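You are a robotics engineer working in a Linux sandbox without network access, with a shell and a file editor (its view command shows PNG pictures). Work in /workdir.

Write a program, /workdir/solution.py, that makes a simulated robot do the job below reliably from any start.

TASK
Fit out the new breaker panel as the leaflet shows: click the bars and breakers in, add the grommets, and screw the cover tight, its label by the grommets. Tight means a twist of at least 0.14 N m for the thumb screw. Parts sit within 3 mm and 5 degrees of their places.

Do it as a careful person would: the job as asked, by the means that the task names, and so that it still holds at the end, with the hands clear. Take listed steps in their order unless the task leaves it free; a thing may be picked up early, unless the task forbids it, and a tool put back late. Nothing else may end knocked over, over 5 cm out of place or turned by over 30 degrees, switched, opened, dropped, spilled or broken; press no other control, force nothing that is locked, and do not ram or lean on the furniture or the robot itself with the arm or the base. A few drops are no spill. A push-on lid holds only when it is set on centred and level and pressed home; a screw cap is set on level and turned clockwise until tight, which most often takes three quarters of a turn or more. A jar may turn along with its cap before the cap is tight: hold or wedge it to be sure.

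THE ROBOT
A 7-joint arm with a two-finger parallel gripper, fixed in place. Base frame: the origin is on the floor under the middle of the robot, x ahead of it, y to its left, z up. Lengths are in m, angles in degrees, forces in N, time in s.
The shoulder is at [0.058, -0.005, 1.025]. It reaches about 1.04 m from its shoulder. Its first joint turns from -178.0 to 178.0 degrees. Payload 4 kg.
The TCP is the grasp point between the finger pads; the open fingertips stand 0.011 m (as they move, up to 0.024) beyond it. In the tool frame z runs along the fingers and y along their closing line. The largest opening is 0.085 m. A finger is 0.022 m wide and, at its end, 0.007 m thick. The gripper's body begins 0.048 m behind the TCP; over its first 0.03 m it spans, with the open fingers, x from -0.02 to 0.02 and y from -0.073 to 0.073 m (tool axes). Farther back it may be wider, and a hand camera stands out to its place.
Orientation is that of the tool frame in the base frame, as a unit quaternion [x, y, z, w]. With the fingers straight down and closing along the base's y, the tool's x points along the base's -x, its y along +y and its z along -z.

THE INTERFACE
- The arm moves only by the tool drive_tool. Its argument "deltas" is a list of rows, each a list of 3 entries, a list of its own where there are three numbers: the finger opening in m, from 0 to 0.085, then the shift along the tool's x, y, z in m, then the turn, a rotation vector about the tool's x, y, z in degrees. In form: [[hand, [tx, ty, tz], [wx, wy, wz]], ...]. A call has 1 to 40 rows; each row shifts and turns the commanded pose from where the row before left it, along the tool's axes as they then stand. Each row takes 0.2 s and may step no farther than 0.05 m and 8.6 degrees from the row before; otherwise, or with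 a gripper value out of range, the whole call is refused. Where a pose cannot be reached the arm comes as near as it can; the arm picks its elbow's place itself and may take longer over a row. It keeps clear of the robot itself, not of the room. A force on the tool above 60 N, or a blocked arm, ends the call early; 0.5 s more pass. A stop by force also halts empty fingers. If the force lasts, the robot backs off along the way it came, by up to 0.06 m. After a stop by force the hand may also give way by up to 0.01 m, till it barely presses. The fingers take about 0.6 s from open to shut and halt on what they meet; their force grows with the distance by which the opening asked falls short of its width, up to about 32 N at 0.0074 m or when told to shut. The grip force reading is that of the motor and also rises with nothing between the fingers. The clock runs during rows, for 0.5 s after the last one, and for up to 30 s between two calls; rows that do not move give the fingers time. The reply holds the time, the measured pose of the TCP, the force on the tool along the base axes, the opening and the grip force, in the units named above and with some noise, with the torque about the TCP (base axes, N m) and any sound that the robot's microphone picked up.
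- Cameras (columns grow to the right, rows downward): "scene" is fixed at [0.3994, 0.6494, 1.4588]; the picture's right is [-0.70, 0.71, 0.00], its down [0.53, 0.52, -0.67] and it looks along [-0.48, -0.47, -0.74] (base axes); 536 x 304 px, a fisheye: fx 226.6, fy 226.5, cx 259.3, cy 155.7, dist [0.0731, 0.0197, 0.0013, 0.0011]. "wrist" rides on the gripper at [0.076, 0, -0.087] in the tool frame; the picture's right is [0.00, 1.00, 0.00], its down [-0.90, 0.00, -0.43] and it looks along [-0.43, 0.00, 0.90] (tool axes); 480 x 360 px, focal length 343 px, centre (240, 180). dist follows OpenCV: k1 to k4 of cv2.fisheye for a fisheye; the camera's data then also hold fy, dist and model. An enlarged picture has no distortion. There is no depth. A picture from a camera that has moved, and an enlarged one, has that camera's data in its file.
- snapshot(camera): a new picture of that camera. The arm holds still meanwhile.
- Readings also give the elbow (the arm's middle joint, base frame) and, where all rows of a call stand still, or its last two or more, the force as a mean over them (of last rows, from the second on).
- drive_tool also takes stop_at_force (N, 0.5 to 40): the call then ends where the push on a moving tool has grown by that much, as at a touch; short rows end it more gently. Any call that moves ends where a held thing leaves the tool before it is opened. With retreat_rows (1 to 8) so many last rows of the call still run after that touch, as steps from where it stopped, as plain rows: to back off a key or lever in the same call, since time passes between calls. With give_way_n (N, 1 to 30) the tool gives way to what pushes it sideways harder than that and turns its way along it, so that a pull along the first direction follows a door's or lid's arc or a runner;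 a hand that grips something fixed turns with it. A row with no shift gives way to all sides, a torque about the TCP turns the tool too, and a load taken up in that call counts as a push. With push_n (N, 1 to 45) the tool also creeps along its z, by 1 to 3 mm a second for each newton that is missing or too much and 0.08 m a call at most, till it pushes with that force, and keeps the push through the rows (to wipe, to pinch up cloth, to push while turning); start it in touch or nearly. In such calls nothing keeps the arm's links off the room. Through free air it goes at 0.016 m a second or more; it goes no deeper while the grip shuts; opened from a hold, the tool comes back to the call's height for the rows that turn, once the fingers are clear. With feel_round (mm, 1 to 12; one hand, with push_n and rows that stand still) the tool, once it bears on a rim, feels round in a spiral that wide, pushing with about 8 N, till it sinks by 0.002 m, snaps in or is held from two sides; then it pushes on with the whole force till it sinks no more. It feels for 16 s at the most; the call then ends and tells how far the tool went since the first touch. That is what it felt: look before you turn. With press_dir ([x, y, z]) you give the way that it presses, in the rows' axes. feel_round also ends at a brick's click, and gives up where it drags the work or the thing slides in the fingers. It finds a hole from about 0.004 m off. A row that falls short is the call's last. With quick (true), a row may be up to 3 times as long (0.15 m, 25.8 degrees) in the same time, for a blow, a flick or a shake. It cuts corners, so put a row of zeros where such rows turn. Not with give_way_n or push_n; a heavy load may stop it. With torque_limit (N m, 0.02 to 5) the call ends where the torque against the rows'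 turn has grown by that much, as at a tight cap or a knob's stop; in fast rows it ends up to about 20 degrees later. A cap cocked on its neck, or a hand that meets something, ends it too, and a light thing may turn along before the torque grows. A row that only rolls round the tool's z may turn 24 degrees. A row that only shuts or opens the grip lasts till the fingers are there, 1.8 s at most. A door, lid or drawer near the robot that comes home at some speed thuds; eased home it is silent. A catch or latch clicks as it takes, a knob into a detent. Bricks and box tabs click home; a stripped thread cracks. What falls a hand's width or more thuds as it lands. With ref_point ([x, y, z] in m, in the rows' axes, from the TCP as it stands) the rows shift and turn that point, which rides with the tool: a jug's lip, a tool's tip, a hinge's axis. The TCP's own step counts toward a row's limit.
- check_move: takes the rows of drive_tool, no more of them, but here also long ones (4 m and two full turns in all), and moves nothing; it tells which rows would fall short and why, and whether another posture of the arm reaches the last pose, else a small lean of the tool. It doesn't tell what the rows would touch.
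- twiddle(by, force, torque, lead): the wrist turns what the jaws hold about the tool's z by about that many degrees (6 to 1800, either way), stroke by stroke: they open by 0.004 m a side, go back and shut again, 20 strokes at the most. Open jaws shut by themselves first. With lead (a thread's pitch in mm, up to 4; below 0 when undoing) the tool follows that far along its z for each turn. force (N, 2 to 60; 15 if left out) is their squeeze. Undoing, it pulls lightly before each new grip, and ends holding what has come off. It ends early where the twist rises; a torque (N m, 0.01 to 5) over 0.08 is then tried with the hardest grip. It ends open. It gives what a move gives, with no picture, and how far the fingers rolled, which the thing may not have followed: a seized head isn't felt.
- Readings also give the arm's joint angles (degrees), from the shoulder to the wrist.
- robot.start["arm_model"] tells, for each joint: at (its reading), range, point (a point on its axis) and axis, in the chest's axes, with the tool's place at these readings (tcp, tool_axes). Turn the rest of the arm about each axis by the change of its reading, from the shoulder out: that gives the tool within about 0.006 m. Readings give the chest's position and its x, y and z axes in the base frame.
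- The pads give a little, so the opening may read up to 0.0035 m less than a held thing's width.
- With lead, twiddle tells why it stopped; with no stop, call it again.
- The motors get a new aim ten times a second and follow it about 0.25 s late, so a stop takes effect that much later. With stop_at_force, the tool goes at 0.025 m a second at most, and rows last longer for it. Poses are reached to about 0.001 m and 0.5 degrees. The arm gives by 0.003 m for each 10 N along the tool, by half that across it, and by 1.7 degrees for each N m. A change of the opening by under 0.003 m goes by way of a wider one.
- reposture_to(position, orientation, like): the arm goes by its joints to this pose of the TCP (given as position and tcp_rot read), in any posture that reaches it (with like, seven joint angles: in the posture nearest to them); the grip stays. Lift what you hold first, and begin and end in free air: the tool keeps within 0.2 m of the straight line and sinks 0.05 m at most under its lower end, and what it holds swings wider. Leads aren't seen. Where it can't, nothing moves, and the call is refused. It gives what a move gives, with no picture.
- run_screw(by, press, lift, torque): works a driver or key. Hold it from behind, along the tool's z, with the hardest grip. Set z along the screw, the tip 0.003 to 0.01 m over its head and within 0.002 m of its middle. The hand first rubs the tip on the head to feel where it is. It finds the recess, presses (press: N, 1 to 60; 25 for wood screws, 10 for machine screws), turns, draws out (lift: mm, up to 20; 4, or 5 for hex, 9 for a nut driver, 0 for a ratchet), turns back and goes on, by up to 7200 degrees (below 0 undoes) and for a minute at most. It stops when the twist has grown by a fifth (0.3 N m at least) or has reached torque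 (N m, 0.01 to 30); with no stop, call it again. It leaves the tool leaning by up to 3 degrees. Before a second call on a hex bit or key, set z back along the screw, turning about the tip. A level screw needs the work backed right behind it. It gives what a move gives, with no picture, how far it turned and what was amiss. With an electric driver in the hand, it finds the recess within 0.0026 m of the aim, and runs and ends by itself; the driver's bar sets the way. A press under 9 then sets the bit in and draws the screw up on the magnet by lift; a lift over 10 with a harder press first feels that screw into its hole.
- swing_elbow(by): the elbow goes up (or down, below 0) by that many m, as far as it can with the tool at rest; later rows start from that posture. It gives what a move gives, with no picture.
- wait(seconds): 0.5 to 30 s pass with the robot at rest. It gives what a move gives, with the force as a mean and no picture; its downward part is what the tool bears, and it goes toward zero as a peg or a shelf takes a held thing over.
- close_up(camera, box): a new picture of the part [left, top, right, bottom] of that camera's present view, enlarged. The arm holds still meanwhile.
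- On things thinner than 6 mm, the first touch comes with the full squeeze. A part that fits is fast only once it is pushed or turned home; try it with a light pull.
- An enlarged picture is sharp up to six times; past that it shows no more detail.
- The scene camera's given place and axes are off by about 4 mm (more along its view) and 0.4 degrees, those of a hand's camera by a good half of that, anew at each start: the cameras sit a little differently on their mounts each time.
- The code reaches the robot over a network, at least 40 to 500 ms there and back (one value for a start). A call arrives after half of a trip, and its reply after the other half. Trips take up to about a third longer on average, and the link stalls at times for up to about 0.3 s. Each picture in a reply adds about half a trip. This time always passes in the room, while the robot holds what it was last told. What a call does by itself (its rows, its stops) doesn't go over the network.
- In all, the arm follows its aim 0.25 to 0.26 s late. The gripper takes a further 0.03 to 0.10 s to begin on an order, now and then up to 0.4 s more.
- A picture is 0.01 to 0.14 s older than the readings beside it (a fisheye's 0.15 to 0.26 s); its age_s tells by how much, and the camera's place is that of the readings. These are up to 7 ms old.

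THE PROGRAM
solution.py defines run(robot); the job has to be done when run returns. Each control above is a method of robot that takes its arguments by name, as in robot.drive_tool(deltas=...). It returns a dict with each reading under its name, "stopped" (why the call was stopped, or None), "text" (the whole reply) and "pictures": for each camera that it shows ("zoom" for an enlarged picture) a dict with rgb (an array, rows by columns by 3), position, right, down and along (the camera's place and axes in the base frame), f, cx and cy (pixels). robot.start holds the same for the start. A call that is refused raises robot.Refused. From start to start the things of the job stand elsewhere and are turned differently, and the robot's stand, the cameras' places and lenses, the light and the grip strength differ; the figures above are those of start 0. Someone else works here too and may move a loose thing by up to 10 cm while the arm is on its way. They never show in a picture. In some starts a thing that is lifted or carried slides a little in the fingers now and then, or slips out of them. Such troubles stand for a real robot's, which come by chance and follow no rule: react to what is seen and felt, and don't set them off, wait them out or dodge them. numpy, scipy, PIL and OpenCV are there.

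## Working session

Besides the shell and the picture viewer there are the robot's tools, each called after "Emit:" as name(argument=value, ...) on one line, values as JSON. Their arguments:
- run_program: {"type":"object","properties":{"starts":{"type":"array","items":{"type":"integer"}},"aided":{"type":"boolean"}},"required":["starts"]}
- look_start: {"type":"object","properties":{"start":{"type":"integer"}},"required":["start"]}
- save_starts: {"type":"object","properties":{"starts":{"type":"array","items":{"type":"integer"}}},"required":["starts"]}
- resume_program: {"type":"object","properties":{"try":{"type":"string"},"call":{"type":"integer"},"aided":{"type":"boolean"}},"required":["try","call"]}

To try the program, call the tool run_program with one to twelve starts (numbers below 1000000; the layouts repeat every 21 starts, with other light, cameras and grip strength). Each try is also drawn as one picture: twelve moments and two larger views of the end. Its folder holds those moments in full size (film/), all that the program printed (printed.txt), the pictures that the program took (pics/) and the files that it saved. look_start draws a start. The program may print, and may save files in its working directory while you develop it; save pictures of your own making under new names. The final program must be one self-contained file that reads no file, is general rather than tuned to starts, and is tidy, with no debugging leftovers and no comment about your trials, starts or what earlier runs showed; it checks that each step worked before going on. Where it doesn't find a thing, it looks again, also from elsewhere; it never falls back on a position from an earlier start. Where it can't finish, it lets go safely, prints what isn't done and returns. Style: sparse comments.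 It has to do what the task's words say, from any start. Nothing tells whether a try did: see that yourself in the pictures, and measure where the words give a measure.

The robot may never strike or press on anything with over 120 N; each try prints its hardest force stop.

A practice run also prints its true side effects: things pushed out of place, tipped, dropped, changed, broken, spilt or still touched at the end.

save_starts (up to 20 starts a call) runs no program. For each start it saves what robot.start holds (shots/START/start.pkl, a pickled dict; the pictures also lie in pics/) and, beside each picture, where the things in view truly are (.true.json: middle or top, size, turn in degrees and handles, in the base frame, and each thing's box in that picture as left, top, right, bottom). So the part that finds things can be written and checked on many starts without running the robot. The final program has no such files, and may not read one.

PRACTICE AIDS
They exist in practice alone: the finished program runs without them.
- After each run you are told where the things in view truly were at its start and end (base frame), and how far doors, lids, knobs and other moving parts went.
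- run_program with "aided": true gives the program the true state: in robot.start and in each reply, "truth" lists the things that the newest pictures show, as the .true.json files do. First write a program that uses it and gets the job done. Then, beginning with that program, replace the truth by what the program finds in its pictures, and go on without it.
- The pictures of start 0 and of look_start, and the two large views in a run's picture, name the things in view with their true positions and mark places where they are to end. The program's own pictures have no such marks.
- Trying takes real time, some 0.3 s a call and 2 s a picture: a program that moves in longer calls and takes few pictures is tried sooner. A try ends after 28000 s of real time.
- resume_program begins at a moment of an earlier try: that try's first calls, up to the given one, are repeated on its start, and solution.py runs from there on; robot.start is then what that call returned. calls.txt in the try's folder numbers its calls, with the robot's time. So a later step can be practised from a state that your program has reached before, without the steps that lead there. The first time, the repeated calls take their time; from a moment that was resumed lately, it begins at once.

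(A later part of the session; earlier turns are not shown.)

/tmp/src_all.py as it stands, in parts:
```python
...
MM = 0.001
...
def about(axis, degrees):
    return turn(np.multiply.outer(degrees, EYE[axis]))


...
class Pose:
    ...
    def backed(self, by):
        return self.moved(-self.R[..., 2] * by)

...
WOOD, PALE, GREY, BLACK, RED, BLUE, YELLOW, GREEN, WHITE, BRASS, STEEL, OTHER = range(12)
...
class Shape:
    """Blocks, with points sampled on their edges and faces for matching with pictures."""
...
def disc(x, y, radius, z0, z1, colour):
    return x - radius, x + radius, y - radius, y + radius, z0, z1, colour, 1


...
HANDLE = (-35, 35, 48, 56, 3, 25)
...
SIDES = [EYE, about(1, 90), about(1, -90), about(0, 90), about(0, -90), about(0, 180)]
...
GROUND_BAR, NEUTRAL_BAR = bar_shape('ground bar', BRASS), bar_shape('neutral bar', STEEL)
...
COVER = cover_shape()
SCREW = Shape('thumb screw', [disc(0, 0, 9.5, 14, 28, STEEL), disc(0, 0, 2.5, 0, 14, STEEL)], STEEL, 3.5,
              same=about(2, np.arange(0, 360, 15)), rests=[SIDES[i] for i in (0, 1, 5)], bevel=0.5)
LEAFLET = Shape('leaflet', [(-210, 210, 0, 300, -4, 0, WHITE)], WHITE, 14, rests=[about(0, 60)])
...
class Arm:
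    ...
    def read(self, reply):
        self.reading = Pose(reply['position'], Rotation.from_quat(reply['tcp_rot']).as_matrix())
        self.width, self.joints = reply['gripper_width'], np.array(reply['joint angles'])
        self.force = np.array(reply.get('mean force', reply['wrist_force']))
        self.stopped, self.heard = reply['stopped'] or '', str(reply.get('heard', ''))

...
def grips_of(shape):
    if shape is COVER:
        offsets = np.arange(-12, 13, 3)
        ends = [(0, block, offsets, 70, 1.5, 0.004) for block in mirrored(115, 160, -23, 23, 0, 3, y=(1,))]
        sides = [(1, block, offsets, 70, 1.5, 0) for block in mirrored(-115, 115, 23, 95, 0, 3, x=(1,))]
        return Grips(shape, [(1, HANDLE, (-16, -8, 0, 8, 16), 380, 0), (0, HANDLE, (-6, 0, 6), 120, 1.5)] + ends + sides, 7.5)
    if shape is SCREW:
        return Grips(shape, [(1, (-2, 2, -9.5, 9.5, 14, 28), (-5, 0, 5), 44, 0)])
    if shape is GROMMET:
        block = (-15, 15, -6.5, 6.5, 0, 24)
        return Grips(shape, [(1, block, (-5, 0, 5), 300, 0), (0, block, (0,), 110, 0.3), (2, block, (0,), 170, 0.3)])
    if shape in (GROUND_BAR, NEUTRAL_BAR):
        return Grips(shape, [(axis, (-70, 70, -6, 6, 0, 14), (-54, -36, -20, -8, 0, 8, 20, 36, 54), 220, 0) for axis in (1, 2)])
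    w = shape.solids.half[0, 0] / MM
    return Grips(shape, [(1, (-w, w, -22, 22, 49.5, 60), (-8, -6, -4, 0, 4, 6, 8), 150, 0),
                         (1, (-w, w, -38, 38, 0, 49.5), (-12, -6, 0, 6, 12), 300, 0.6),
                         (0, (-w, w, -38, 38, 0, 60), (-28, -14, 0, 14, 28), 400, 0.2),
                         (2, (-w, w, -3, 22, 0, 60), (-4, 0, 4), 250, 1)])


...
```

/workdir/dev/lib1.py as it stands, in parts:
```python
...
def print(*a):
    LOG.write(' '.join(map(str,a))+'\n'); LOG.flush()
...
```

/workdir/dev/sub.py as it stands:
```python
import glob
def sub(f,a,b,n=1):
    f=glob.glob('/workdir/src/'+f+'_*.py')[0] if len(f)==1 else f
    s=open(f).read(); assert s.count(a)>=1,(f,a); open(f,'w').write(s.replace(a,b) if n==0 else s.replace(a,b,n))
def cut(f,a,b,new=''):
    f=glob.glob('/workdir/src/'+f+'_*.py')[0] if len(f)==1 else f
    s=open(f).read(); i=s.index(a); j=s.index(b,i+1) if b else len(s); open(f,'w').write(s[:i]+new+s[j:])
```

View /workdir/my/m.png

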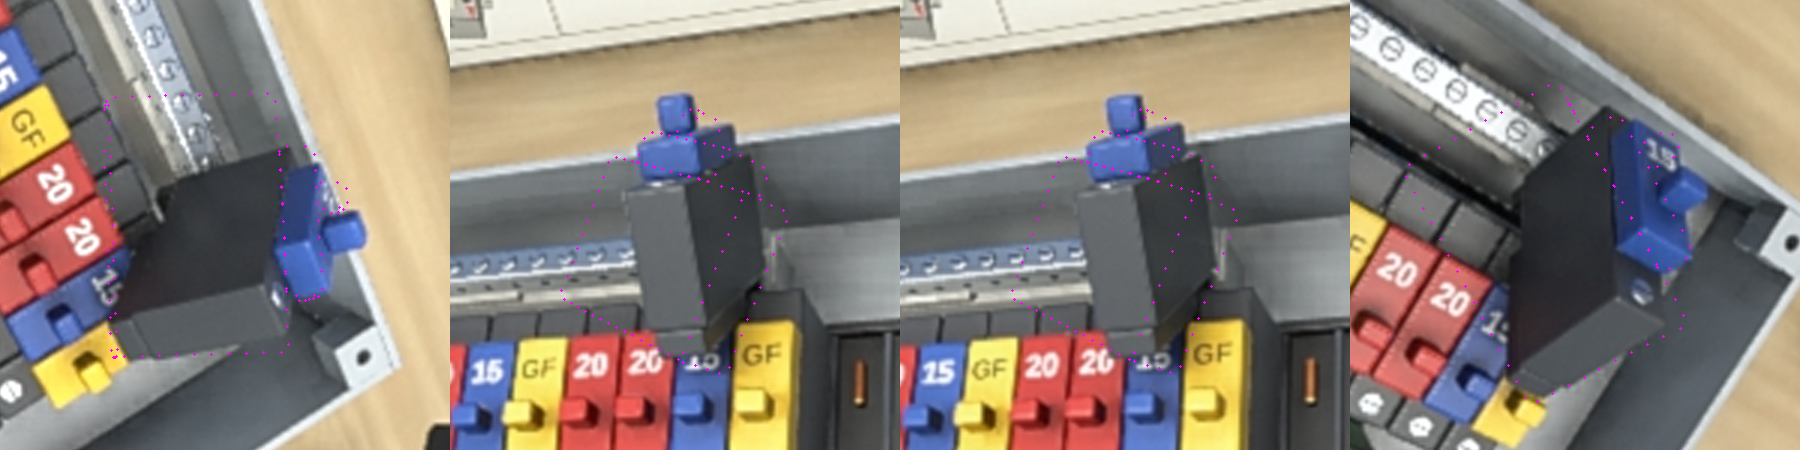

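```bash
cd /workdir; cp -r src my/src_018; cd dev; python3 - <<'E'
from sub import *
sub('b',"""SCREW = Shape('thumb screw', [disc(0, 0, 9.5, 14, 28, STEEL), disc(0, 0, 2.5, 0, 14, STEEL)], STEEL, 3.5,
              same=about(2, np.arange(0, 360, 15)), rests=[SIDES[i] for i in (0, 1, 5)], bevel=0.5)""",
"""SCREW = Shape('thumb screw', [disc(0, 0, *part, STEEL) for part in ((9.5, 18.5, 28), (6.2, 12, 13.3), (4, 13.3, 18.5), (2.4, 0, 12))],
              STEEL, 3.5, same=about(2, np.arange(0, 360, 15)), rests=[SIDES[i] for i in (0, 1, 5)], bevel=0.5)""")
sub('f',"[(1, (-2, 2, -9.5, 9.5, 14, 28), (-5, 0, 5), 44, 0)]","[(1, (-2, 2, -9.5, 9.5, 18.5, 28), (-5, 0, 5), 37, 0)]")
sub('f',"[(1, HANDLE, (-16, -8, 0, 8, 16), 380, 0), (0, HANDLE, (-6, 0, 6), 120, 1.5)] + ends","[(1, HANDLE, (-16, -8, 0, 8, 16), 380, 0)] + ends")
sub('f',"220, 0) for axis in (1, 2)])","220, 0) for axis in (1, 2)], 7.5)")
E
cat > t45.py <<'E'
exec(open('/workdir/dev/fw.py').read())
g=grips_of(SCREW); print(len(g.cost))
for i in range(len(g.cost)):
    P=g.poses[i]
    if P.R[1,1]>0.9 and P.R[0,2]>=-0.01 and g.cost[i]<0.4: print(P.p/MM,P.R[:,2],P.backed(-0.0243).p/MM,round(g.cost[i],2))
t=time.time(); print(len(grips_of(NEUTRAL_BAR).cost),time.time()-t)
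print(len(SCREW.edges),len(SCREW.skin))
E
OMP_NUM_THREADS=1 python3 t45.py
```

```text
792
[ 5.   0.  37.3] [ 0.  0. -1.] [ 5.  0. 13.] 0.0
[ 5.   0.  39.3] [ 0.  0. -1.] [ 5.  0. 15.] 0.0
[ 5.   0.  41.3] [ 0.  0. -1.] [ 5.  0. 17.] 0.0
[ 5.   0.  43.3] [ 0.  0. -1.] [ 5.  0. 19.] 0.05
[ 5.   0.  45.3] [ 0.  0. -1.] [ 5.  0. 21.] 0.31
[ 0.   0.  37.3] [ 0.  0. -1.] [ 0.  0. 13.] 0.0
[ 0.   0.  39.3] [ 0.  0. -1.] [ 0.  0. 15.] 0.0
[ 0.   0.  41.3] [ 0.  0. -1.] [ 0.  0. 17.] 0.0
[ 0.   0.  43.3] [ 0.  0. -1.] [ 0.  0. 19.] 0.05
[ 0.   0.  45.3] [ 0.  0. -1.] [ 0.  0. 21.] 0.31
[-5.   0.  37.3] [ 0.  0. -1.] [-5.  0. 13.] 0.0
[-5.   0.  39.3] [ 0.  0. -1.] [-5.  0. 15.] 0.0
[-5.   0.  41.3] [ 0.  0. -1.] [-5.  0. 17.] 0.0
[-5.   0.  43.3] [ 0.  0. -1.] [-5.  0. 19.] 0.05
[-5.   0.  45.3] [ 0.  0. -1.] [-5.  0. 21.] 0.31
[-5.   0.   8.7] [-0.  0.  1.] [-5.  0. 33.] 0.0
[-5.   0.   6.7] [-0.  0.  1.] [-5.  0. 31.] 0.0
[-5.   0.   4.7] [-0.  0.  1.] [-5.  0. 29.] 0.0
[-5.   0.   2.7] [-0.  0.  1.] [-5.  0. 27.] 0.05
[-5.   0.   0.7] [-0.  0.  1.] [-5.  0. 25.] 0.31
[0.  0.  8.7] [-0.  0.  1.] [-0.  0. 33.] 0.0
[0.  0.  6.7] [-0.  0.  1.] [-0.  0. 31.] 0.0
[0.  0.  4.7] [-0.  0.  1.] [-0.  0. 29.] 0.0
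[0.  0.  2.7] [-0.  0.  1.] [-0.  0. 27.] 0.05
[0.  0.  0.7] [-0.  0.  1.] [-0.  0. 25.] 0.31
[5.  0.  8.7] [-0.  0.  1.] [ 5.  0. 33.] 0.0
[5.  0.  6.7] [-0.  0.  1.] [ 5.  0. 31.] 0.0
[5.  0.  4.7] [-0.  0.  1.] [ 5.  0. 29.] 0.0
[5.  0.  2.7] [-0.  0.  1.] [ 5.  0. 27.] 0.05
[5.  0.  0.7] [-0.  0.  1.] [ 5.  0. 25.] 0.31
[-8.53  0.   10.74] [0.26 0.   0.97] [-2.24  0.   34.21] 0.0
[-9.05  0.    8.81] [0.26 0.   0.97] [-2.76  0.   32.28] 0.0
[-9.56  0.    6.87] [0.26 0.   0.97] [-3.28  0.   30.35] 0.0
[-10.08   0.     4.94] [0.26 0.   0.97] [-3.79  0.   28.41] 0.01
[-10.6    0.     3.01] [0.26 0.   0.97] [-4.31  0.   26.48] 0.19
[-3.7   0.    9.44] [0.26 0.   0.97] [ 2.59  0.   32.92] 0.0
[-4.22  0.    7.51] [0.26 0.   0.97] [ 2.07  0.   30.98] 0.0
[-4.73  0.    5.58] [0.26 0.   0.97] [ 1.55  0.   29.05] 0.0
[-5.25  0.    3.65] [0.26 0.   0.97] [ 1.04  0.   27.12] 0.01
[-5.77  0.    1.72] [0.26 0.   0.97] [ 0.52  0.   25.19] 0.19
[1.13 0.   8.15] [0.26 0.   0.97] [ 7.42  0.   31.62] 0.0
[0.61 0.   6.22] [0.26 0.   0.97] [ 6.9   0.   29.69] 0.0
[0.09 0.   4.29] [0.26 0.   0.97] [ 6.38  0.   27.76] 0.0
[-0.42  0.    2.35] [0.26 0.   0.97] [ 5.87  0.   25.83] 0.01
[-0.94  0.    0.42] [0.26 0.   0.97] [ 5.35  0.   23.89] 0.19
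[-11.7    0.    12.99] [0.5  0.   0.87] [ 0.45  0.   34.04] 0.0
[-12.7    0.    11.26] [0.5  0.   0.87] [-0.55  0.   32.31] 0.0
[-13.7    0.     9.53] [0.5  0.   0.87] [-1.55  0.   30.57] 0.0
[-14.7   0.    7.8] [0.5  0.   0.87] [-2.55  0.   28.84] 0.01
[-15.7    0.     6.06] [0.5  0.   0.87] [-3.55  0.   27.11] 0.24
[-7.37  0.   10.49] [0.5  0.   0.87] [ 4.78  0.   31.54] 0.0
[-8.37  0.    8.76] [0.5  0.   0.87] [ 3.78  0.   29.81] 0.0
[-9.37  0.    7.03] [0.5  0.   0.87] [ 2.78  0.   28.07] 0.0
[-10.37   0.     5.3 ] [0.5  0.   0.87] [ 1.78  0.   26.34] 0.01
[-11.37   0.     3.56] [0.5  0.   0.87] [ 0.78  0.   24.61] 0.24
[-3.04  0.    7.99] [0.5  0.   0.87] [ 9.11  0.   29.04] 0.0
[-4.04  0.    6.26] [0.5  0.   0.87] [ 8.11  0.   27.31] 0.0
[-5.04  0.    4.53] [0.5  0.   0.87] [ 7.11  0.   25.57] 0.0
[-6.04  0.    2.8 ] [0.5  0.   0.87] [ 6.11  0.   23.84] 0.01
[-7.04  0.    1.06] [0.5  0.   0.87] [ 5.11  0.   22.11] 0.24
[-14.05   0.    16.27] [0.71 0.   0.71] [ 3.14  0.   33.46] 0.01
[-15.46   0.    14.86] [0.71 0.   0.71] [ 1.72  0.   32.04] 0.01
[-16.88   0.    13.45] [0.71 0.   0.71] [ 0.31  0.   30.63] 0.01
[-18.29   0.    12.03] [0.71 0.   0.71] [-1.11  0.   29.21] 0.01
[-19.7    0.    10.62] [0.71 0.   0.71] [-2.52  0.   27.8 ] 0.24
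[-10.51   0.    12.74] [0.71 0.   0.71] [ 6.67  0.   29.92] 0.01
[-11.93   0.    11.32] [0.71 0.   0.71] [ 5.26  0.   28.51] 0.01
[-13.34   0.     9.91] [0.71 0.   0.71] [ 3.84  0.   27.09] 0.01
[-14.75   0.     8.5 ] [0.71 0.   0.71] [ 2.43  0.   25.68] 0.01
[-16.17   0.     7.08] [0.71 0.   0.71] [ 1.01  0.   24.26] 0.24
[-6.98  0.    9.2 ] [0.71 0.   0.71] [10.21  0.   26.39] 0.01
[-8.39  0.    7.79] [0.71 0.   0.71] [ 8.79  0.   24.97] 0.01
[-9.8   0.    6.37] [0.71 0.   0.71] [ 7.38  0.   23.56] 0.01
[-11.22   0.     4.96] [0.71 0.   0.71] [ 5.96  0.   22.14] 0.01
[-12.63   0.     3.55] [0.71 0.   0.71] [ 4.55  0.   20.73] 0.24
[-15.68   0.    19.97] [0.87 0.   0.5 ] [ 5.36  0.   32.12] 0.01
[-17.42   0.    18.97] [0.87 0.   0.5 ] [ 3.63  0.   31.12] 0.01
[-19.15   0.    17.97] [0.87 0.   0.5 ] [ 1.9   0.   30.12] 0.01
[-20.88   0.    16.97] [0.87 0.   0.5 ] [ 0.16  0.   29.12] 0.01
[-22.61   0.    15.97] [0.87 0.   0.5 ] [-1.57  0.   28.12] 0.2
[-13.18   0.    15.64] [0.87 0.   0.5 ] [ 7.86  0.   27.79] 0.01
[-14.92   0.    14.64] [0.87 0.   0.5 ] [ 6.13  0.   26.79] 0.01
[-16.65   0.    13.64] [0.87 0.   0.5 ] [ 4.4   0.   25.79] 0.01
[-18.38   0.    12.64] [0.87 0.   0.5 ] [ 2.66  0.   24.79] 0.01
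[-20.11   0.    11.64] [0.87 0.   0.5 ] [ 0.93  0.   23.79] 0.2
[-10.68   0.    11.31] [0.87 0.   0.5 ] [10.36  0.   23.46] 0.01
[-12.42   0.    10.31] [0.87 0.   0.5 ] [ 8.63  0.   22.46] 0.01
[-14.15   0.     9.31] [0.87 0.   0.5 ] [ 6.9   0.   21.46] 0.01
[-15.88   0.     8.31] [0.87 0.   0.5 ] [ 5.16  0.   20.46] 0.01
[-17.61   0.     7.31] [0.87 0.   0.5 ] [ 3.43  0.   19.46] 0.2
[-17.09   0.    23.85] [0.97 0.   0.26] [ 6.39  0.   30.14] 0.01
[-19.02   0.    23.33] [0.97 0.   0.26] [ 4.45  0.   29.62] 0.01
[-20.95   0.    22.81] [0.97 0.   0.26] [ 2.52  0.   29.1 ] 0.01
[-22.88   0.    22.3 ] [0.97 0.   0.26] [ 0.59  0.   28.58] 0.03
[-15.79   0.    19.02] [0.97 0.   0.26] [ 7.68  0.   25.31] 0.01
[-17.72   0.    18.5 ] [0.97 0.   0.26] [ 5.75  0.   24.79] 0.01
[-19.66   0.    17.98] [0.97 0.   0.26] [ 3.82  0.   24.27] 0.01
[-21.59   0.    17.47] [0.97 0.   0.26] [ 1.88  0.   23.75] 0.03
[-14.5    0.    14.19] [0.97 0.   0.26] [ 8.97  0.   20.48] 0.01
[-16.43   0.    13.67] [0.97 0.   0.26] [ 7.04  0.   19.96] 0.01
[-18.36   0.    13.15] [0.97 0.   0.26] [ 5.11  0.   19.44] 0.01
[-20.29   0.    12.64] [0.97 0.   0.26] [ 3.18  0.   18.93] 0.03
[-16.8    0.    28.25] [1. 0. 0.] [ 7.5   0.   28.25] 0.01
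[-18.8    0.    28.25] [1. 0. 0.] [ 5.5   0.   28.25] 0.01
[-20.8    0.    28.25] [1. 0. 0.] [ 3.5   0.   28.25] 0.01
[-22.8    0.    28.25] [1. 0. 0.] [ 1.5   0.   28.25] 0.19
[-16.8    0.    23.25] [1. 0. 0.] [ 7.5   0.   23.25] 0.01
[-18.8    0.    23.25] [1. 0. 0.] [ 5.5   0.   23.25] 0.01
[-20.8    0.    23.25] [1. 0. 0.] [ 3.5   0.   23.25] 0.01
[-22.8    0.    23.25] [1. 0. 0.] [ 1.5   0.   23.25] 0.19
[-16.8    0.    18.25] [1. 0. 0.] [ 7.5   0.   18.25] 0.01
[-18.8    0.    18.25] [1. 0. 0.] [ 5.5   0.   18.25] 0.01
[-20.8    0.    18.25] [1. 0. 0.] [ 3.5   0.   18.25] 0.01
[-22.8    0.    18.25] [1. 0. 0.] [ 1.5   0.   18.25] 0.19
[-14.37   0.    32.28] [ 0.97  0.   -0.26] [ 9.1   0.   25.99] 0.01
[-16.3   0.   32.8] [ 0.97  0.   -0.26] [ 7.17  0.   26.51] 0.01
[-18.24   0.    33.31] [ 0.97  0.   -0.26] [ 5.24  0.   27.02] 0.01
[-20.17   0.    33.83] [ 0.97  0.   -0.26] [ 3.3   0.   27.54] 0.02
[-15.67   0.    27.45] [ 0.97  0.   -0.26] [ 7.81  0.   21.16] 0.01
[-17.6    0.    27.97] [ 0.97  0.   -0.26] [ 5.87  0.   21.68] 0.01
[-19.53   0.    28.48] [ 0.97  0.   -0.26] [ 3.94  0.   22.19] 0.01
[-21.46   0.    29.  ] [ 0.97  0.   -0.26] [ 2.01  0.   22.71] 0.02
[-16.96   0.    22.62] [ 0.97  0.   -0.26] [ 6.51  0.   16.33] 0.01
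[-18.89   0.    23.14] [ 0.97  0.   -0.26] [ 4.58  0.   16.85] 0.01
[-20.82   0.    23.65] [ 0.97  0.   -0.26] [ 2.65  0.   17.36] 0.01
[-22.76   0.    24.17] [ 0.97  0.   -0.26] [ 0.72  0.   17.88] 0.02
[-10.47   0.    35.07] [ 0.87  0.   -0.5 ] [10.58  0.   22.92] 0.01
[-12.2    0.    36.07] [ 0.87  0.   -0.5 ] [ 8.84  0.   23.92] 0.01
[-13.93   0.    37.07] [ 0.87  0.   -0.5 ] [ 7.11  0.   24.92] 0.01
[-15.66   0.    38.07] [ 0.87  0.   -0.5 ] [ 5.38  0.   25.92] 0.01
[-17.4    0.    39.07] [ 0.87  0.   -0.5 ] [ 3.65  0.   26.92] 0.19
[-12.97   0.    30.74] [ 0.87  0.   -0.5 ] [ 8.08  0.   18.59] 0.01
[-14.7    0.    31.74] [ 0.87  0.   -0.5 ] [ 6.34  0.   19.59] 0.01
[-16.43   0.    32.74] [ 0.87  0.   -0.5 ] [ 4.61  0.   20.59] 0.01
[-18.16   0.    33.74] [ 0.87  0.   -0.5 ] [ 2.88  0.   21.59] 0.01
[-19.9    0.    34.74] [ 0.87  0.   -0.5 ] [ 1.15  0.   22.59] 0.19
[-15.47   0.    26.41] [ 0.87  0.   -0.5 ] [ 5.58  0.   14.26] 0.01
[-17.2    0.    27.41] [ 0.87  0.   -0.5 ] [ 3.84  0.   15.26] 0.01
[-18.93   0.    28.41] [ 0.87  0.   -0.5 ] [ 2.11  0.   16.26] 0.01
[-20.66   0.    29.41] [ 0.87  0.   -0.5 ] [ 0.38  0.   17.26] 0.01
[-22.4    0.    30.41] [ 0.87  0.   -0.5 ] [-1.35  0.   18.26] 0.19
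[-6.73  0.   37.05] [ 0.71  0.   -0.71] [10.46  0.   19.86] 0.01
[-8.14  0.   38.46] [ 0.71  0.   -0.71] [ 9.04  0.   21.28] 0.01
[-9.55  0.   39.88] [ 0.71  0.   -0.71] [ 7.63  0.   22.69] 0.01
[-10.97   0.    41.29] [ 0.71  0.   -0.71] [ 6.21  0.   24.11] 0.01
[-12.38   0.    42.7 ] [ 0.71  0.   -0.71] [ 4.8   0.   25.52] 0.23
[-10.26   0.    33.51] [ 0.71  0.   -0.71] [ 6.92  0.   16.33] 0.01
[-11.68   0.    34.93] [ 0.71  0.   -0.71] [ 5.51  0.   17.74] 0.01
[-13.09   0.    36.34] [ 0.71  0.   -0.71] [ 4.09  0.   19.16] 0.01
[-14.5    0.    37.75] [ 0.71  0.   -0.71] [ 2.68  0.   20.57] 0.01
[-15.92   0.    39.17] [ 0.71  0.   -0.71] [ 1.26  0.   21.99] 0.23
[-13.8    0.    29.98] [ 0.71  0.   -0.71] [ 3.39  0.   12.79] 0.01
[-15.21   0.    31.39] [ 0.71  0.   -0.71] [ 1.97  0.   14.21] 0.01
[-16.63   0.    32.8 ] [ 0.71  0.   -0.71] [ 0.56  0.   15.62] 0.01
[-18.04   0.    34.22] [ 0.71  0.   -0.71] [-0.86  0.   17.04] 0.01
[-19.45   0.    35.63] [ 0.71  0.   -0.71] [-2.27  0.   18.45] 0.23
[-2.82  0.   38.13] [ 0.5   0.   -0.87] [ 9.33  0.   17.09] 0.0
[-3.82  0.   39.86] [ 0.5   0.   -0.87] [ 8.33  0.   18.82] 0.0
[-4.82  0.   41.6 ] [ 0.5   0.   -0.87] [ 7.33  0.   20.55] 0.0
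[-5.82  0.   43.33] [ 0.5   0.   -0.87] [ 6.33  0.   22.28] 0.01
[-6.82  0.   45.06] [ 0.5   0.   -0.87] [ 5.33  0.   24.02] 0.23
[-7.15  0.   35.63] [ 0.5   0.   -0.87] [ 5.    0.   14.59] 0.0
[-8.15  0.   37.36] [ 0.5   0.   -0.87] [ 4.    0.   16.32] 0.0
[-9.15  0.   39.1 ] [ 0.5   0.   -0.87] [ 3.    0.   18.05] 0.0
[-10.15   0.    40.83] [ 0.5   0.   -0.87] [ 2.    0.   19.78] 0.01
[-11.15   0.    42.56] [ 0.5   0.   -0.87] [ 1.    0.   21.52] 0.23
[-11.48   0.    33.13] [ 0.5   0.   -0.87] [ 0.67  0.   12.09] 0.0
[-12.48   0.    34.86] [ 0.5   0.   -0.87] [-0.33  0.   13.82] 0.0
[-13.48   0.    36.6 ] [ 0.5   0.   -0.87] [-1.33  0.   15.55] 0.0
[-14.48   0.    38.33] [ 0.5   0.   -0.87] [-2.33  0.   17.28] 0.01
[-15.48   0.    40.06] [ 0.5   0.   -0.87] [-3.33  0.   19.02] 0.23
[ 1.26  0.   37.88] [ 0.26  0.   -0.97] [ 7.54  0.   14.41] 0.0
[ 0.74  0.   39.82] [ 0.26  0.   -0.97] [ 7.03  0.   16.34] 0.0
[ 0.22  0.   41.75] [ 0.26  0.   -0.97] [ 6.51  0.   18.28] 0.0
[-0.3   0.   43.68] [ 0.26  0.   -0.97] [ 5.99  0.   20.21] 0.01
[-0.82  0.   45.61] [ 0.26  0.   -0.97] [ 5.47  0.   22.14] 0.19
[-3.57  0.   36.59] [ 0.26  0.   -0.97] [ 2.71  0.   13.12] 0.0
[-4.09  0.   38.52] [ 0.26  0.   -0.97] [ 2.2   0.   15.05] 0.0
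[-4.61  0.   40.45] [ 0.26  0.   -0.97] [ 1.68  0.   16.98] 0.0
[-5.13  0.   42.39] [ 0.26  0.   -0.97] [ 1.16  0.   18.91] 0.01
[-5.64  0.   44.32] [ 0.26  0.   -0.97] [ 0.64  0.   20.85] 0.19
[-8.4  0.  35.3] [ 0.26  0.   -0.97] [-2.11  0.   11.82] 0.0
[-8.92  0.   37.23] [ 0.26  0.   -0.97] [-2.63  0.   13.76] 0.0
[-9.44  0.   39.16] [ 0.26  0.   -0.97] [-3.15  0.   15.69] 0.0
[-9.96  0.   41.09] [ 0.26  0.   -0.97] [-3.67  0.   17.62] 0.01
[-10.47   0.    43.02] [ 0.26  0.   -0.97] [-4.19  0.   19.55] 0.19
13472 1.9412972927093506
248 113
```

```bash
cd /workdir; ls; ls src dev my | head -150; wc -l src/*
```

```text
dev
my
pics
runs
shots
solution.py
src
start0
dev:
ba.py
build.sh
c1.py
c2.py
c3.py
e1.py
e2.py
e3.py
e4.py
e5.py
e6.py
fw.py
hook.py
lg.sh
lib0.py
lib1.py
mont.py
sub.py
t1.py
t10.py
t11.py
t12.py
t13.py
t14.py
t15.py
t16.py
t17.py
t18.py
t19.py
t2.py
t20.py
t21.py
t22.py
t23.py
t24.py
t25.py
t26.py
t27.py
t28.py
t29.py
t3.py
t30.py
t31.py
t32.py
t33.py
t34.py
t35.py
t36.py
t37.py
t38.py
t39.py
t4.py
t40.py
t41.py
t42.py
t43.py
t44.py
t45.py
t5.py
t6.py
t7.py
t8.py
t9.py
undef.py
vis.py
x1.py
x2.py
x3.py
x4.py
x5.py
x6.py

my:
H2.npy
cal2.npz
f_rough.py
lay_0.pkl
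lay_1.pkl
lay_10.pkl
lay_11.pkl
lay_12.pkl
lay_13.pkl
lay_14.pkl
lay_15.pkl
lay_16.pkl
lay_17.pkl
lay_18.pkl
lay_19.pkl
lay_2.pkl
lay_20.pkl
lay_3.pkl
lay_4.pkl
lay_5.pkl
lay_6.pkl
lay_7.pkl
lay_8.pkl
lay_9.pkl
m.png
scenes0.png
scenes1.png
src_016
src_017
src_018
wrists.png

src:
a_geometry.py
b_shapes.py
c_vision.py
d_arm.py
e_scene.py
f_grips.py
g_job.py
   210 src/a_geometry.py
   187 src/b_shapes.py
   334 src/c_vision.py
   165 src/d_arm.py
   367 src/e_scene.py
   313 src/f_grips.py
   440 src/g_job.py
  2016 total
```

```bash
cd /workdir; cat src/a_geometry.py src/b_shapes.py
```

```text
"""Fits out the bar breaker panel: bars, breakers, grommets, cover, thumb screws."""
import contextlib
import functools
import itertools

import cv2
import numpy as np
from scipy.ndimage import maximum_filter1d
from scipy.spatial.transform import Rotation

MM = 0.001
EYE = np.eye(3)
UP = EYE[2]


# ---------------------------------------------------------------- geometry

def unit(v):
    v = np.asarray(v, float)
    return v / (np.linalg.norm(v, axis=-1, keepdims=True) + 1e-12)


def turn(vector):
    flat = np.array(vector, float).reshape(-1, 3)
    return (Rotation.from_rotvec(flat, degrees=True).as_matrix() if len(flat) else flat).reshape(np.shape(vector) + (3,))


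def about(axis, degrees):
    return turn(np.multiply.outer(degrees, EYE[axis]))


def turn_vector(R):
    return Rotation.from_matrix(R).as_rotvec(degrees=True)


def angle_of(R):
    return np.degrees(np.arccos(np.clip((np.trace(R, axis1=-2, axis2=-1) - 1) / 2, -1, 1)))


def between(a, b):
    return np.degrees(np.arccos(np.clip(np.sum(unit(a) * unit(b), -1), -1, 1)))


def swing(a, b):
    """The least turn that takes direction a to b, as a vector."""
    axis = np.cross(a, b)
    if np.linalg.norm(axis) < 1e-9:
        axis = np.cross(a, EYE[np.argmin(np.abs(a))])
    return unit(axis) * between(a, b)


def plumb(R):
    """The nearest turn whose z points straight down."""
    return turn(swing(R[:, 2], -UP)) @ R


def transposed(R):
    return np.swapaxes(R, -1, -2)


class Pose:
    """One rigid pose, or an array of them."""

    def __init__(self, p=(0, 0, 0), R=EYE):
        self.p, self.R = np.array(p, float), np.array(R, float)

    def __mul__(self, other):
        return Pose(self.p + (self.R @ other.p[..., None])[..., 0], self.R @ other.R)

    def __getitem__(self, index):
        return Pose(self.p[index], self.R[index])

    def __len__(self):
        return len(self.p)

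    def inverse(self):
        back = transposed(self.R)
        return Pose(-(back @ self.p[..., None])[..., 0], back)

    def of(self, points):
        points = np.asarray(points, float)
        if self.p.ndim == 1:
            return points @ self.R.T + self.p
        return points @ transposed(self.R) + self.p[:, None]

    def moved(self, by):
        return Pose(self.p + by, self.R)

    def raised(self, by):
        return self.moved(UP * by)

    def backed(self, by):
        return self.moved(-self.R[..., 2] * by)

    @property
    def yaw(self):
        return np.degrees(np.arctan2(self.R[1, 0], self.R[0, 0]))

    @staticmethod
    def stack(poses):
        return Pose([q.p for q in poses], [q.R for q in poses])

    @staticmethod
    def join(arrays):
        return Pose(np.concatenate([q.p for q in arrays]), np.concatenate([q.R for q in arrays]))


class Solids:
    """Oriented blocks; a round one is a cylinder about its z."""

    def __init__(self, centre, R, half, colour, round_):
        self.centre, self.R, self.half, self.colour, self.round = centre, R, half, colour, round_

    @staticmethod
    def of(rows):
        a = np.array([tuple(r) + (0,) * (8 - len(r)) for r in rows], float).reshape(-1, 8)
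        ends = a[:, :6].reshape(-1, 3, 2) * MM
        return Solids(ends.mean(2), np.tile(EYE, (len(a), 1, 1)), np.abs(ends[..., 1] - ends[..., 0]) / 2,
                      a[:, 6].astype(int), a[:, 7] > 0)

    @staticmethod
    def join(items):
        items = [s.fields() for s in items] or [Solids.of([]).fields()]
        return Solids(*map(np.concatenate, zip(*items)))

    def fields(self):
        return self.centre, self.R, self.half, self.colour, self.round

    def __getitem__(self, index):
        return Solids(*[f[index] for f in self.fields()])

    def __len__(self):
        return len(self.centre)

    def at(self, pose):
        return Solids(pose.of(self.centre), pose.R @ self.R, self.half, self.colour, self.round)

    def corners(self):
        signs = np.array(list(itertools.product((-1, 1), repeat=3)))
        return self.centre[:, None] + (signs * self.half[:, None]) @ transposed(self.R)

    def hull(self):
        """Corners of the blocks and points on the cylinders' rims."""
        rim = np.array([(np.cos(a), np.sin(a), z) for a in np.arange(16) * np.pi / 8 for z in (-1, 1)])
        rims = [centre + (rim * half) @ R.T for centre, R, half, _, _ in zip(*self[self.round].fields())]
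        return np.concatenate([self[~self.round].corners().reshape(-1, 3)] + rims)

    def distances(self, points):
        """Signed distances, points by blocks."""
        q = np.einsum('pbi,bij->pbj', points[:, None] - self.centre, self.R)
        d = np.abs(q) - self.half
        d[:, self.round, :2] = (np.linalg.norm(q[..., :2], axis=-1) - self.half[:, 0])[:, self.round, None]
        return np.linalg.norm(np.maximum(d, 0), axis=-1) + np.minimum(d.max(-1), 0)

    def hit(self, i, origin, rays):
        """How far along each ray block i is met; infinite for a miss."""
        o, v, half = (origin - self.centre[i]) @ self.R[i], rays @ self.R[i] + 1e-12, self.half[i]
        a, b = (-half - o) / v, (half - o) / v
        near, far = np.minimum(a, b), np.maximum(a, b)
        if self.round[i]:
            vv = v[..., 0] ** 2 + v[..., 1] ** 2
            mid = -(v[..., :2] @ o[:2]) / vv
            chord = mid ** 2 - (o[:2] @ o[:2] - half[0] ** 2) / vv
            chord = np.sign(chord) * np.sqrt(np.abs(chord))
            near[..., 0], far[..., 0] = mid - chord, mid + chord
        near = np.maximum(np.maximum(near[..., 0], near[..., 1]), near[..., 2])
        far = np.minimum(np.minimum(far[..., 0], far[..., 1]), far[..., 2])
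        return np.where((near < far) & (far > 0), near, np.inf)

    def blocks(self, eye, points, slack):
        """Which points are hidden from the eye."""
        hidden = np.zeros(len(points), bool)
        if len(points):
            rays, far = unit(points - eye), np.linalg.norm(points - eye, axis=1)
            along = (self.centre - eye) @ rays.T
            aside = np.sum((self.centre - eye) ** 2, 1)[:, None] - along ** 2
            for i in np.nonzero((aside < np.sum(self.half ** 2, 1)[:, None]).any(1))[0]:
                hidden |= self.hit(i, eye, rays) < far - slack
        return hidden


def gaps(body, poses, world, limit=0.03):
    """The gap between each block of the body and the world at each pose, up to limit; below 0 they overlap."""
    result = np.full((len(poses), len(body)), limit)
    extent = (np.abs(world.R) @ world.half[..., None])[..., 0] + limit
    world_low, world_high = world.centre - extent, world.centre + extent
    for first in range(0, len(poses), 400):
        part = poses[first:first + 400]
        centres, axes = part.of(body.centre), part.R[:, None] @ body.R
        extent = (np.abs(axes) @ body.half[..., None])[..., 0]
        low, high = centres - extent, centres + extent
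        k, j = np.nonzero(((low.min(0)[:, None] < world_high) & (high.max(0)[:, None] > world_low)).all(-1))
        n, pair = np.nonzero(((low[:, k] < world_high[j]) & (high[:, k] > world_low[j])).all(-1))
        k, j = k[pair], j[pair]
        t, a, b = np.einsum('ni,nij->nj', centres[n, k] - world.centre[j], world.R[j]), world.half[j], body.half[k]
        C = transposed(world.R[j]) @ axes[n, k]
        A = np.abs(C)
        gap = np.maximum((np.abs(t) - a - np.einsum('nij,nj->ni', A, b)).max(1),
                         (np.abs(np.einsum('ni,nij->nj', t, C)) - b - np.einsum('ni,nij->nj', a, A)).max(1))
        n, k, t, a, b, C, A, gap = [x[gap < limit] for x in (n, k, t, a, b, C, A, gap)]
        for i in range(3):
            u, v = (i + 1) % 3, (i + 2) % 3
            length = np.sqrt(np.maximum(1 - C[:, i] ** 2, 1e-4))
            apart = np.abs(t[:, v, None] * C[:, u] - t[:, u, None] * C[:, v]) - a[:, u, None] * A[:, v] - a[:, v, None] * A[:, u] \
                - b[:, [1, 2, 0]] * A[:, i][:, [2, 0, 1]] - b[:, [2, 0, 1]] * A[:, i][:, [1, 2, 0]]
            gap = np.maximum(gap, np.where(length > 0.05, apart / length, -1).max(1))
        np.minimum.at(result, (first + n, k), gap)
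    return result


# ---------------------------------------------------------------- shapes (mm)

WOOD, PALE, GREY, BLACK, RED, BLUE, YELLOW, GREEN, WHITE, BRASS, STEEL, OTHER = range(12)


def ring(centre, radius, axis=2, sign=1, count=10):
    """A round mark on a face, as edge rows: point, tangent, two normals, smooth, weight."""
    u, v, n = EYE[(axis + 1) % 3], EYE[(axis + 2) % 3], EYE[axis] * sign
    a = (np.arange(count)[:, None] + 0.5) * 2 * np.pi / count
    out, along = np.cos(a) * u + np.sin(a) * v, np.cos(a) * v - np.sin(a) * u
    return [np.r_[(centre + radius * o) * MM, t, n, n, 0] for o, t in zip(out, along)]


class Shape:
    """Blocks, with points sampled on their edges and faces for matching with pictures."""

    def __init__(self, name, rows, key, step, marks=(), same=(EYE,), rests=(EYE,), paint=(), bevel=0, twins=()):
        self.name, self.key, self.step, self.same, self.rests = name, key, step * MM, np.array(same), np.array(rests)
        self.solids, self.looks, self.bevel = Solids.of(rows), Solids.of(list(rows) + list(paint)), bevel * MM
        self.twins, self.corners = list(twins), self.solids.hull()
        self.middle = (self.corners.min(0) + self.corners.max(0)) / 2
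        self.radius = np.linalg.norm(self.corners - self.middle, axis=1).max()
        self.colours = sorted(set(self.looks.colour))
        shuffled = np.random.default_rng(0).permutation
        self.edges = shuffled(self.sample_edges(self.step) + list(marks))
        self.skin = shuffled(self.sample_skin(self.step))

    def apart(self, turns, R):
        """The angles between turns of the shape, its symmetry aside."""
        return angle_of(transposed(turns)[..., None, :, :] @ (R @ self.same)).min(-1)

    def colour_at(self, points):
        inside = self.looks.distances(points) < 0
        last = len(self.looks) - 1 - inside[:, ::-1].argmax(1)
        return np.where(inside.any(1), self.looks.colour[last], -1)

    def sample_edges(self, step):
        rows, s = [], self.looks
        for centre, half, round_ in zip(s.centre, s.half, s.round):
            if round_:
                count = 24
                for a in np.arange(count) * 360 / count:
                    out, along = about(2, a).T[:2]
                    for end in (-1, 1) if half[0] > step or a % 45 == 0 else ():
                        rows.append(np.r_[centre + out * half[0] + UP * end * half[2], along, out, UP * end, 0])
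                    for z in (-0.6, 0, 0.6) if half[2] > step else ():
                        rows.append(np.r_[centre + out * half[0] + UP * z * half[2], UP,
                                          about(2, a - 180 / count)[:, 0], about(2, a + 180 / count)[:, 0], 1])
                continue
            for axis, i, j in itertools.product(range(3), (-1, 1), (-1, 1)):
                n, m = EYE[(axis + 1) % 3] * i, EYE[(axis + 2) % 3] * j
                count = int(2 * half[axis] / step + 0.6)
                for t in (np.arange(count) + 0.5) * 2 / max(count, 1) - 1:
                    rows.append(np.r_[centre + (n + m + EYE[axis] * t) * half, EYE[axis], n, m, 0])
        rows = np.array(rows)
        P, n, m = rows[:, :3], rows[:, 6:9] * 4e-5, rows[:, 9:12] * 4e-5
        own, above, beside, across = [self.colour_at(P + i * n + j * m) for i, j in ((-1, -1), (1, -1), (-1, 1), (1, 1))]
        hidden = (above >= 0) & (beside >= 0)
        seamless = ((above == own) | (beside == own) | (above == across) & (above >= 0) & (across == own)
                    | (beside == across) & (beside >= 0) & (across == own))
        rows[above >= 0, 6:9] = rows[above >= 0, 9:12]
        rows[beside >= 0, 9:12] = rows[beside >= 0, 6:9]
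        return list(rows[(rows[:, 12] > 0) | ~hidden & ~seamless])

    def sample_skin(self, step):
        """Rows of point, normal, area and colour."""
        rows, s = [], self.looks
        for centre, half, colour, round_ in zip(s.centre, s.half, s.colour, s.round):
            counts = np.maximum((2 * half / step / 1.3).round().astype(int), 1)
            ticks = [((np.arange(c) + 0.5) * 2 / c - 1) * h for c, h in zip(counts, half)]
            for axis, sign in itertools.product((2,) if round_ else range(3), (-1, 1)):
                spots = np.array(list(itertools.product(*ticks[:axis], [sign * half[axis]], *ticks[axis + 1:])))
                area = 4 * half.prod() / half[axis] / len(spots)
                rows += [np.r_[centre + q, EYE[axis] * sign, area, colour] for q in spots
                         if not round_ or np.hypot(*q[:2]) < half[0] * 0.9]
            for out, z in itertools.product(about(2, np.arange(0, 360, 30))[:, :, 0], ticks[2]) if round_ else ():
                rows.append(np.r_[centre + out * half[0] + UP * z, out, np.pi * half[0] * half[2] / 3 / counts[2], colour])
        rows = np.array(rows)
        return rows[self.colour_at(rows[:, :3] + rows[:, 3:6] * 4e-5) < 0]

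    def turned(self, pose, R):
        """The pose after a turn, or each of several, about the shape's middle, in its own axes."""
        return pose * Pose(self.middle - R @ self.middle, R)

    def levelled(self, pose, floor):
        """The nearest pose in which the shape rests flat on the floor, if there is one close by."""
        turns = (pose.R @ self.same)[:, None] @ transposed(self.rests)
        i, j = np.unravel_index(turns[..., 2, 2].argmax(), turns.shape[:2])
        if turns[i, j, 2, 2] < 0.985 or abs(pose.of(self.corners)[:, 2].min() - floor) > 0.005:
            return None
        return self.resting(*pose.of(self.middle)[:2], floor, turn(swing(turns[i, j, :, 2], UP)) @ pose.R)

    def resting(self, x, y, floor, R):
        """The pose with that turn whose middle is over x, y and whose lowest point is on the floor."""
        p = np.array([x, y, 0.0]) - R @ self.middle
        p[2] = floor - (self.corners @ R[2]).min()
        return Pose(p, R)


def mirrored(x0, x1, y0, y1, *rest, x=(1, -1), y=(1, -1)):
    return [(i * x0, i * x1, j * y0, j * y1, *rest) for i in x for j in y]


def disc(x, y, radius, z0, z1, colour):
    return x - radius, x + radius, y - radius, y + radius, z0, z1, colour, 1


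RIM, BUS, SEAT, NOTCH, PITCH = 66, 14, 32, 42, 19
HANDLE = (-35, 35, 48, 56, 3, 25)
HOLES = [(i * 147, j * 82) for i, j in ((-1, -1), (1, 1), (1, -1), (-1, 1))]
SIDES = [EYE, about(1, 90), about(1, -90), about(0, 90), about(0, -90), about(0, 180)]
HALF_TURNS = [EYE, about(2, 180), about(0, 180), about(1, 180)]


def panel_shape():
    rows = [(-160, 160, -95, 95, 1, 6, GREY), (-160, 160, 91, 95, 1, RIM, GREY), (-160, 160, -95, -91, 1, NOTCH, GREY),
            (-115, 115, -42.7, 42.7, 6, BUS, BLACK)]
    rows += mirrored(156, 160, -95, 95, 1, RIM, GREY, y=(1,)) + mirrored(138, 156, 73, 91, 51, RIM, GREY)
    rows += mirrored(10.5, 69.5, -95, -91, NOTCH, RIM, GREY, y=(1,)) + mirrored(90.5, 160, -95, -91, NOTCH, RIM, GREY, y=(1,))
    rows += mirrored(-118, 118, 39.3, 42.7, 6, 20.3, BLACK, x=(1,)) + mirrored(160, 182, -12, 12, 0, 3, STEEL, y=(1,))
    rows += [disc(x, 0, 5, 3, 5, STEEL) for x in (-172, 172)]
    for y, colour in ((65, WHITE), (-65, GREEN)):
        rows += [(-73.5, 73.5, y - 9.5, y + 9.5, 6, SEAT, colour)]
        for wall in ((70.5, 73.5, y - 9.5, y + 9.5), (25, 73.5, y - 9.5, y - 6.5), (25, 73.5, y + 6.5, y + 9.5)):
            rows += mirrored(*wall, SEAT, 37.5, colour, y=(1,))
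    paint = [(x - 1.4, x + 1.4, 12.5, 27.5, BUS, 20.5, OTHER) for x in np.arange(-5.5, 6) * PITCH]
    marks = [row for x, y in HOLES for row in ring((x, y, RIM), 2.75, count=12)]
    return Shape('panel', rows, GREEN, 8, marks, paint=paint)


def breaker_shape(name, poles, colour):
    w, t = poles * PITCH / 2 - 0.5, 5 if poles == 1 else 14.5
    rows = [(-w, w, -38, 38, 0, 49.5, BLACK), (-w, w, -22, 22, 49.5, 60, colour), (-t, t, -11.8, -3.8, 60, 70, colour)]
    paint = [disc((i - (poles - 1) / 2) * PITCH, -31, 3.6, 49.5, 49.7, STEEL) for i in range(poles)]
    return Shape(name, rows, colour, 5, rests=SIDES[:5], paint=paint, bevel=1.3, twins=[about(2, 180)])


def bar_shape(name, colour):
    xs = np.arange(-60, 61, 12)
    marks = [row for x in xs for side in (1, -1) for row in ring((x, 6 * side, 7), 1.8, 1, side, 4)]
    return Shape(name, [(-70, 70, -6, 6, 0, 14, colour)], colour, 6, marks, HALF_TURNS[:2], [SIDES[i] for i in (0, 1, 3, 5)],
                 [disc(x, 0, 3.4, 14, 15.6, colour) for x in xs], 0.8, about(0, [90, 180, 270]))


def cover_shape():
    rows = mirrored(-160, 160, 23, 95, 0, 3, GREY, x=(1,)) + mirrored(115, 160, -23, 23, 0, 3, GREY, y=(1,))
    rows += [HANDLE + (BLACK,)]
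    marks = [row for x, y in HOLES for row in ring((x, y, 3), 3.5, count=12)]
    return Shape('cover', rows, GREY, 10, marks, paint=[(-114, 114, -73, -29.3, 3, 3.2, WHITE)], bevel=0.5)


PANEL = panel_shape()
GROUND_BAR, NEUTRAL_BAR = bar_shape('ground bar', BRASS), bar_shape('neutral bar', STEEL)
MAIN, DOUBLE = breaker_shape('main breaker', 2, BLACK), breaker_shape('double breaker', 2, GREEN)
RED_20, BLUE_15, YELLOW_GF = [breaker_shape(name + ' breaker', 1, colour)
                              for name, colour in (('red', RED), ('blue', BLUE), ('yellow', YELLOW))]
GROMMET = Shape('grommet', mirrored(-15, 15, 2.5, 6.5, 0, 24, BLACK, x=(1,)) + [(-10, 10, -2.5, 2.5, 0, 24, BLACK)],
                BLACK, 3.5, same=HALF_TURNS, rests=[SIDES[i] for i in (0, 1, 3)], bevel=1.2, twins=[about(1, 90)])
COVER = cover_shape()
SCREW = Shape('thumb screw', [disc(0, 0, *part, STEEL) for part in ((9.5, 18.5, 28), (6.2, 12, 13.3), (4, 13.3, 18.5), (2.4, 0, 12))],
              STEEL, 3.5, same=about(2, np.arange(0, 360, 15)), rests=[SIDES[i] for i in (0, 1, 5)], bevel=0.5)
LEAFLET = Shape('leaflet', [(-210, 210, 0, 300, -4, 0, WHITE)], WHITE, 14, rests=[about(0, 60)])
STRIP = Shape('screw strip', [(-85, 85, -14, 14, 0, 16, PALE)], PALE, 8, same=HALF_TURNS[:2])
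REST = Shape('cover rest', [(-80, 80, -8, 8, 0, 18, PALE)], PALE, 8, same=HALF_TURNS[:2])
BENCH = Solids.of([(-650, 650, -275, 400, -100, 0, WOOD), (-1500, 1500, 400, 500, 0, 1000, OTHER),
                   (680, 800, -1500, 1500, 0, 1000, OTHER)])


def fingertip(opening):
    """How far the fingertips stand beyond the TCP."""
    return np.interp(opening, [0, 0.02, 0.03, 0.044, 0.06, 0.072, 0.085],
                     [0.0243, 0.0243, 0.0236, 0.0219, 0.0187, 0.0154, 0.0109])


def hand_shape(opening):
    """The first four blocks are the fingers' ends."""
    y, z = opening / 2 / MM, fingertip(opening) / MM
    rows = mirrored(-11, 11, y, y + 7.5, z - 6, z, BLACK, x=(1,)) + mirrored(-11, 11, y, y + 13, z - 42, z - 6, BLACK, x=(1,))
    rows += mirrored(-15, 15, y + 2, y + 31, z - 58, z - 42, BLACK, x=(1,))
    rows += mirrored(-20, 20, max(y - 12, 0), max(y + 31, 50), -48, z - 50, BLACK, x=(1,))
    reach = max(y + 31, 63)
    rows += [(-20, 20, -reach, reach, -93, -48, BLACK), (-56, -30, -16, 16, -120, -77, BLACK),
             (35, 99, -15, 15, -122, -77, BLACK), (30, 80, -49, 49, -172, -123, BLACK),
             (-37, 37, -37, 37, -150, -90, BLACK), (-45, 45, -45, 45, -355, -150, BLACK)]
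    return Solids.of(rows)
```

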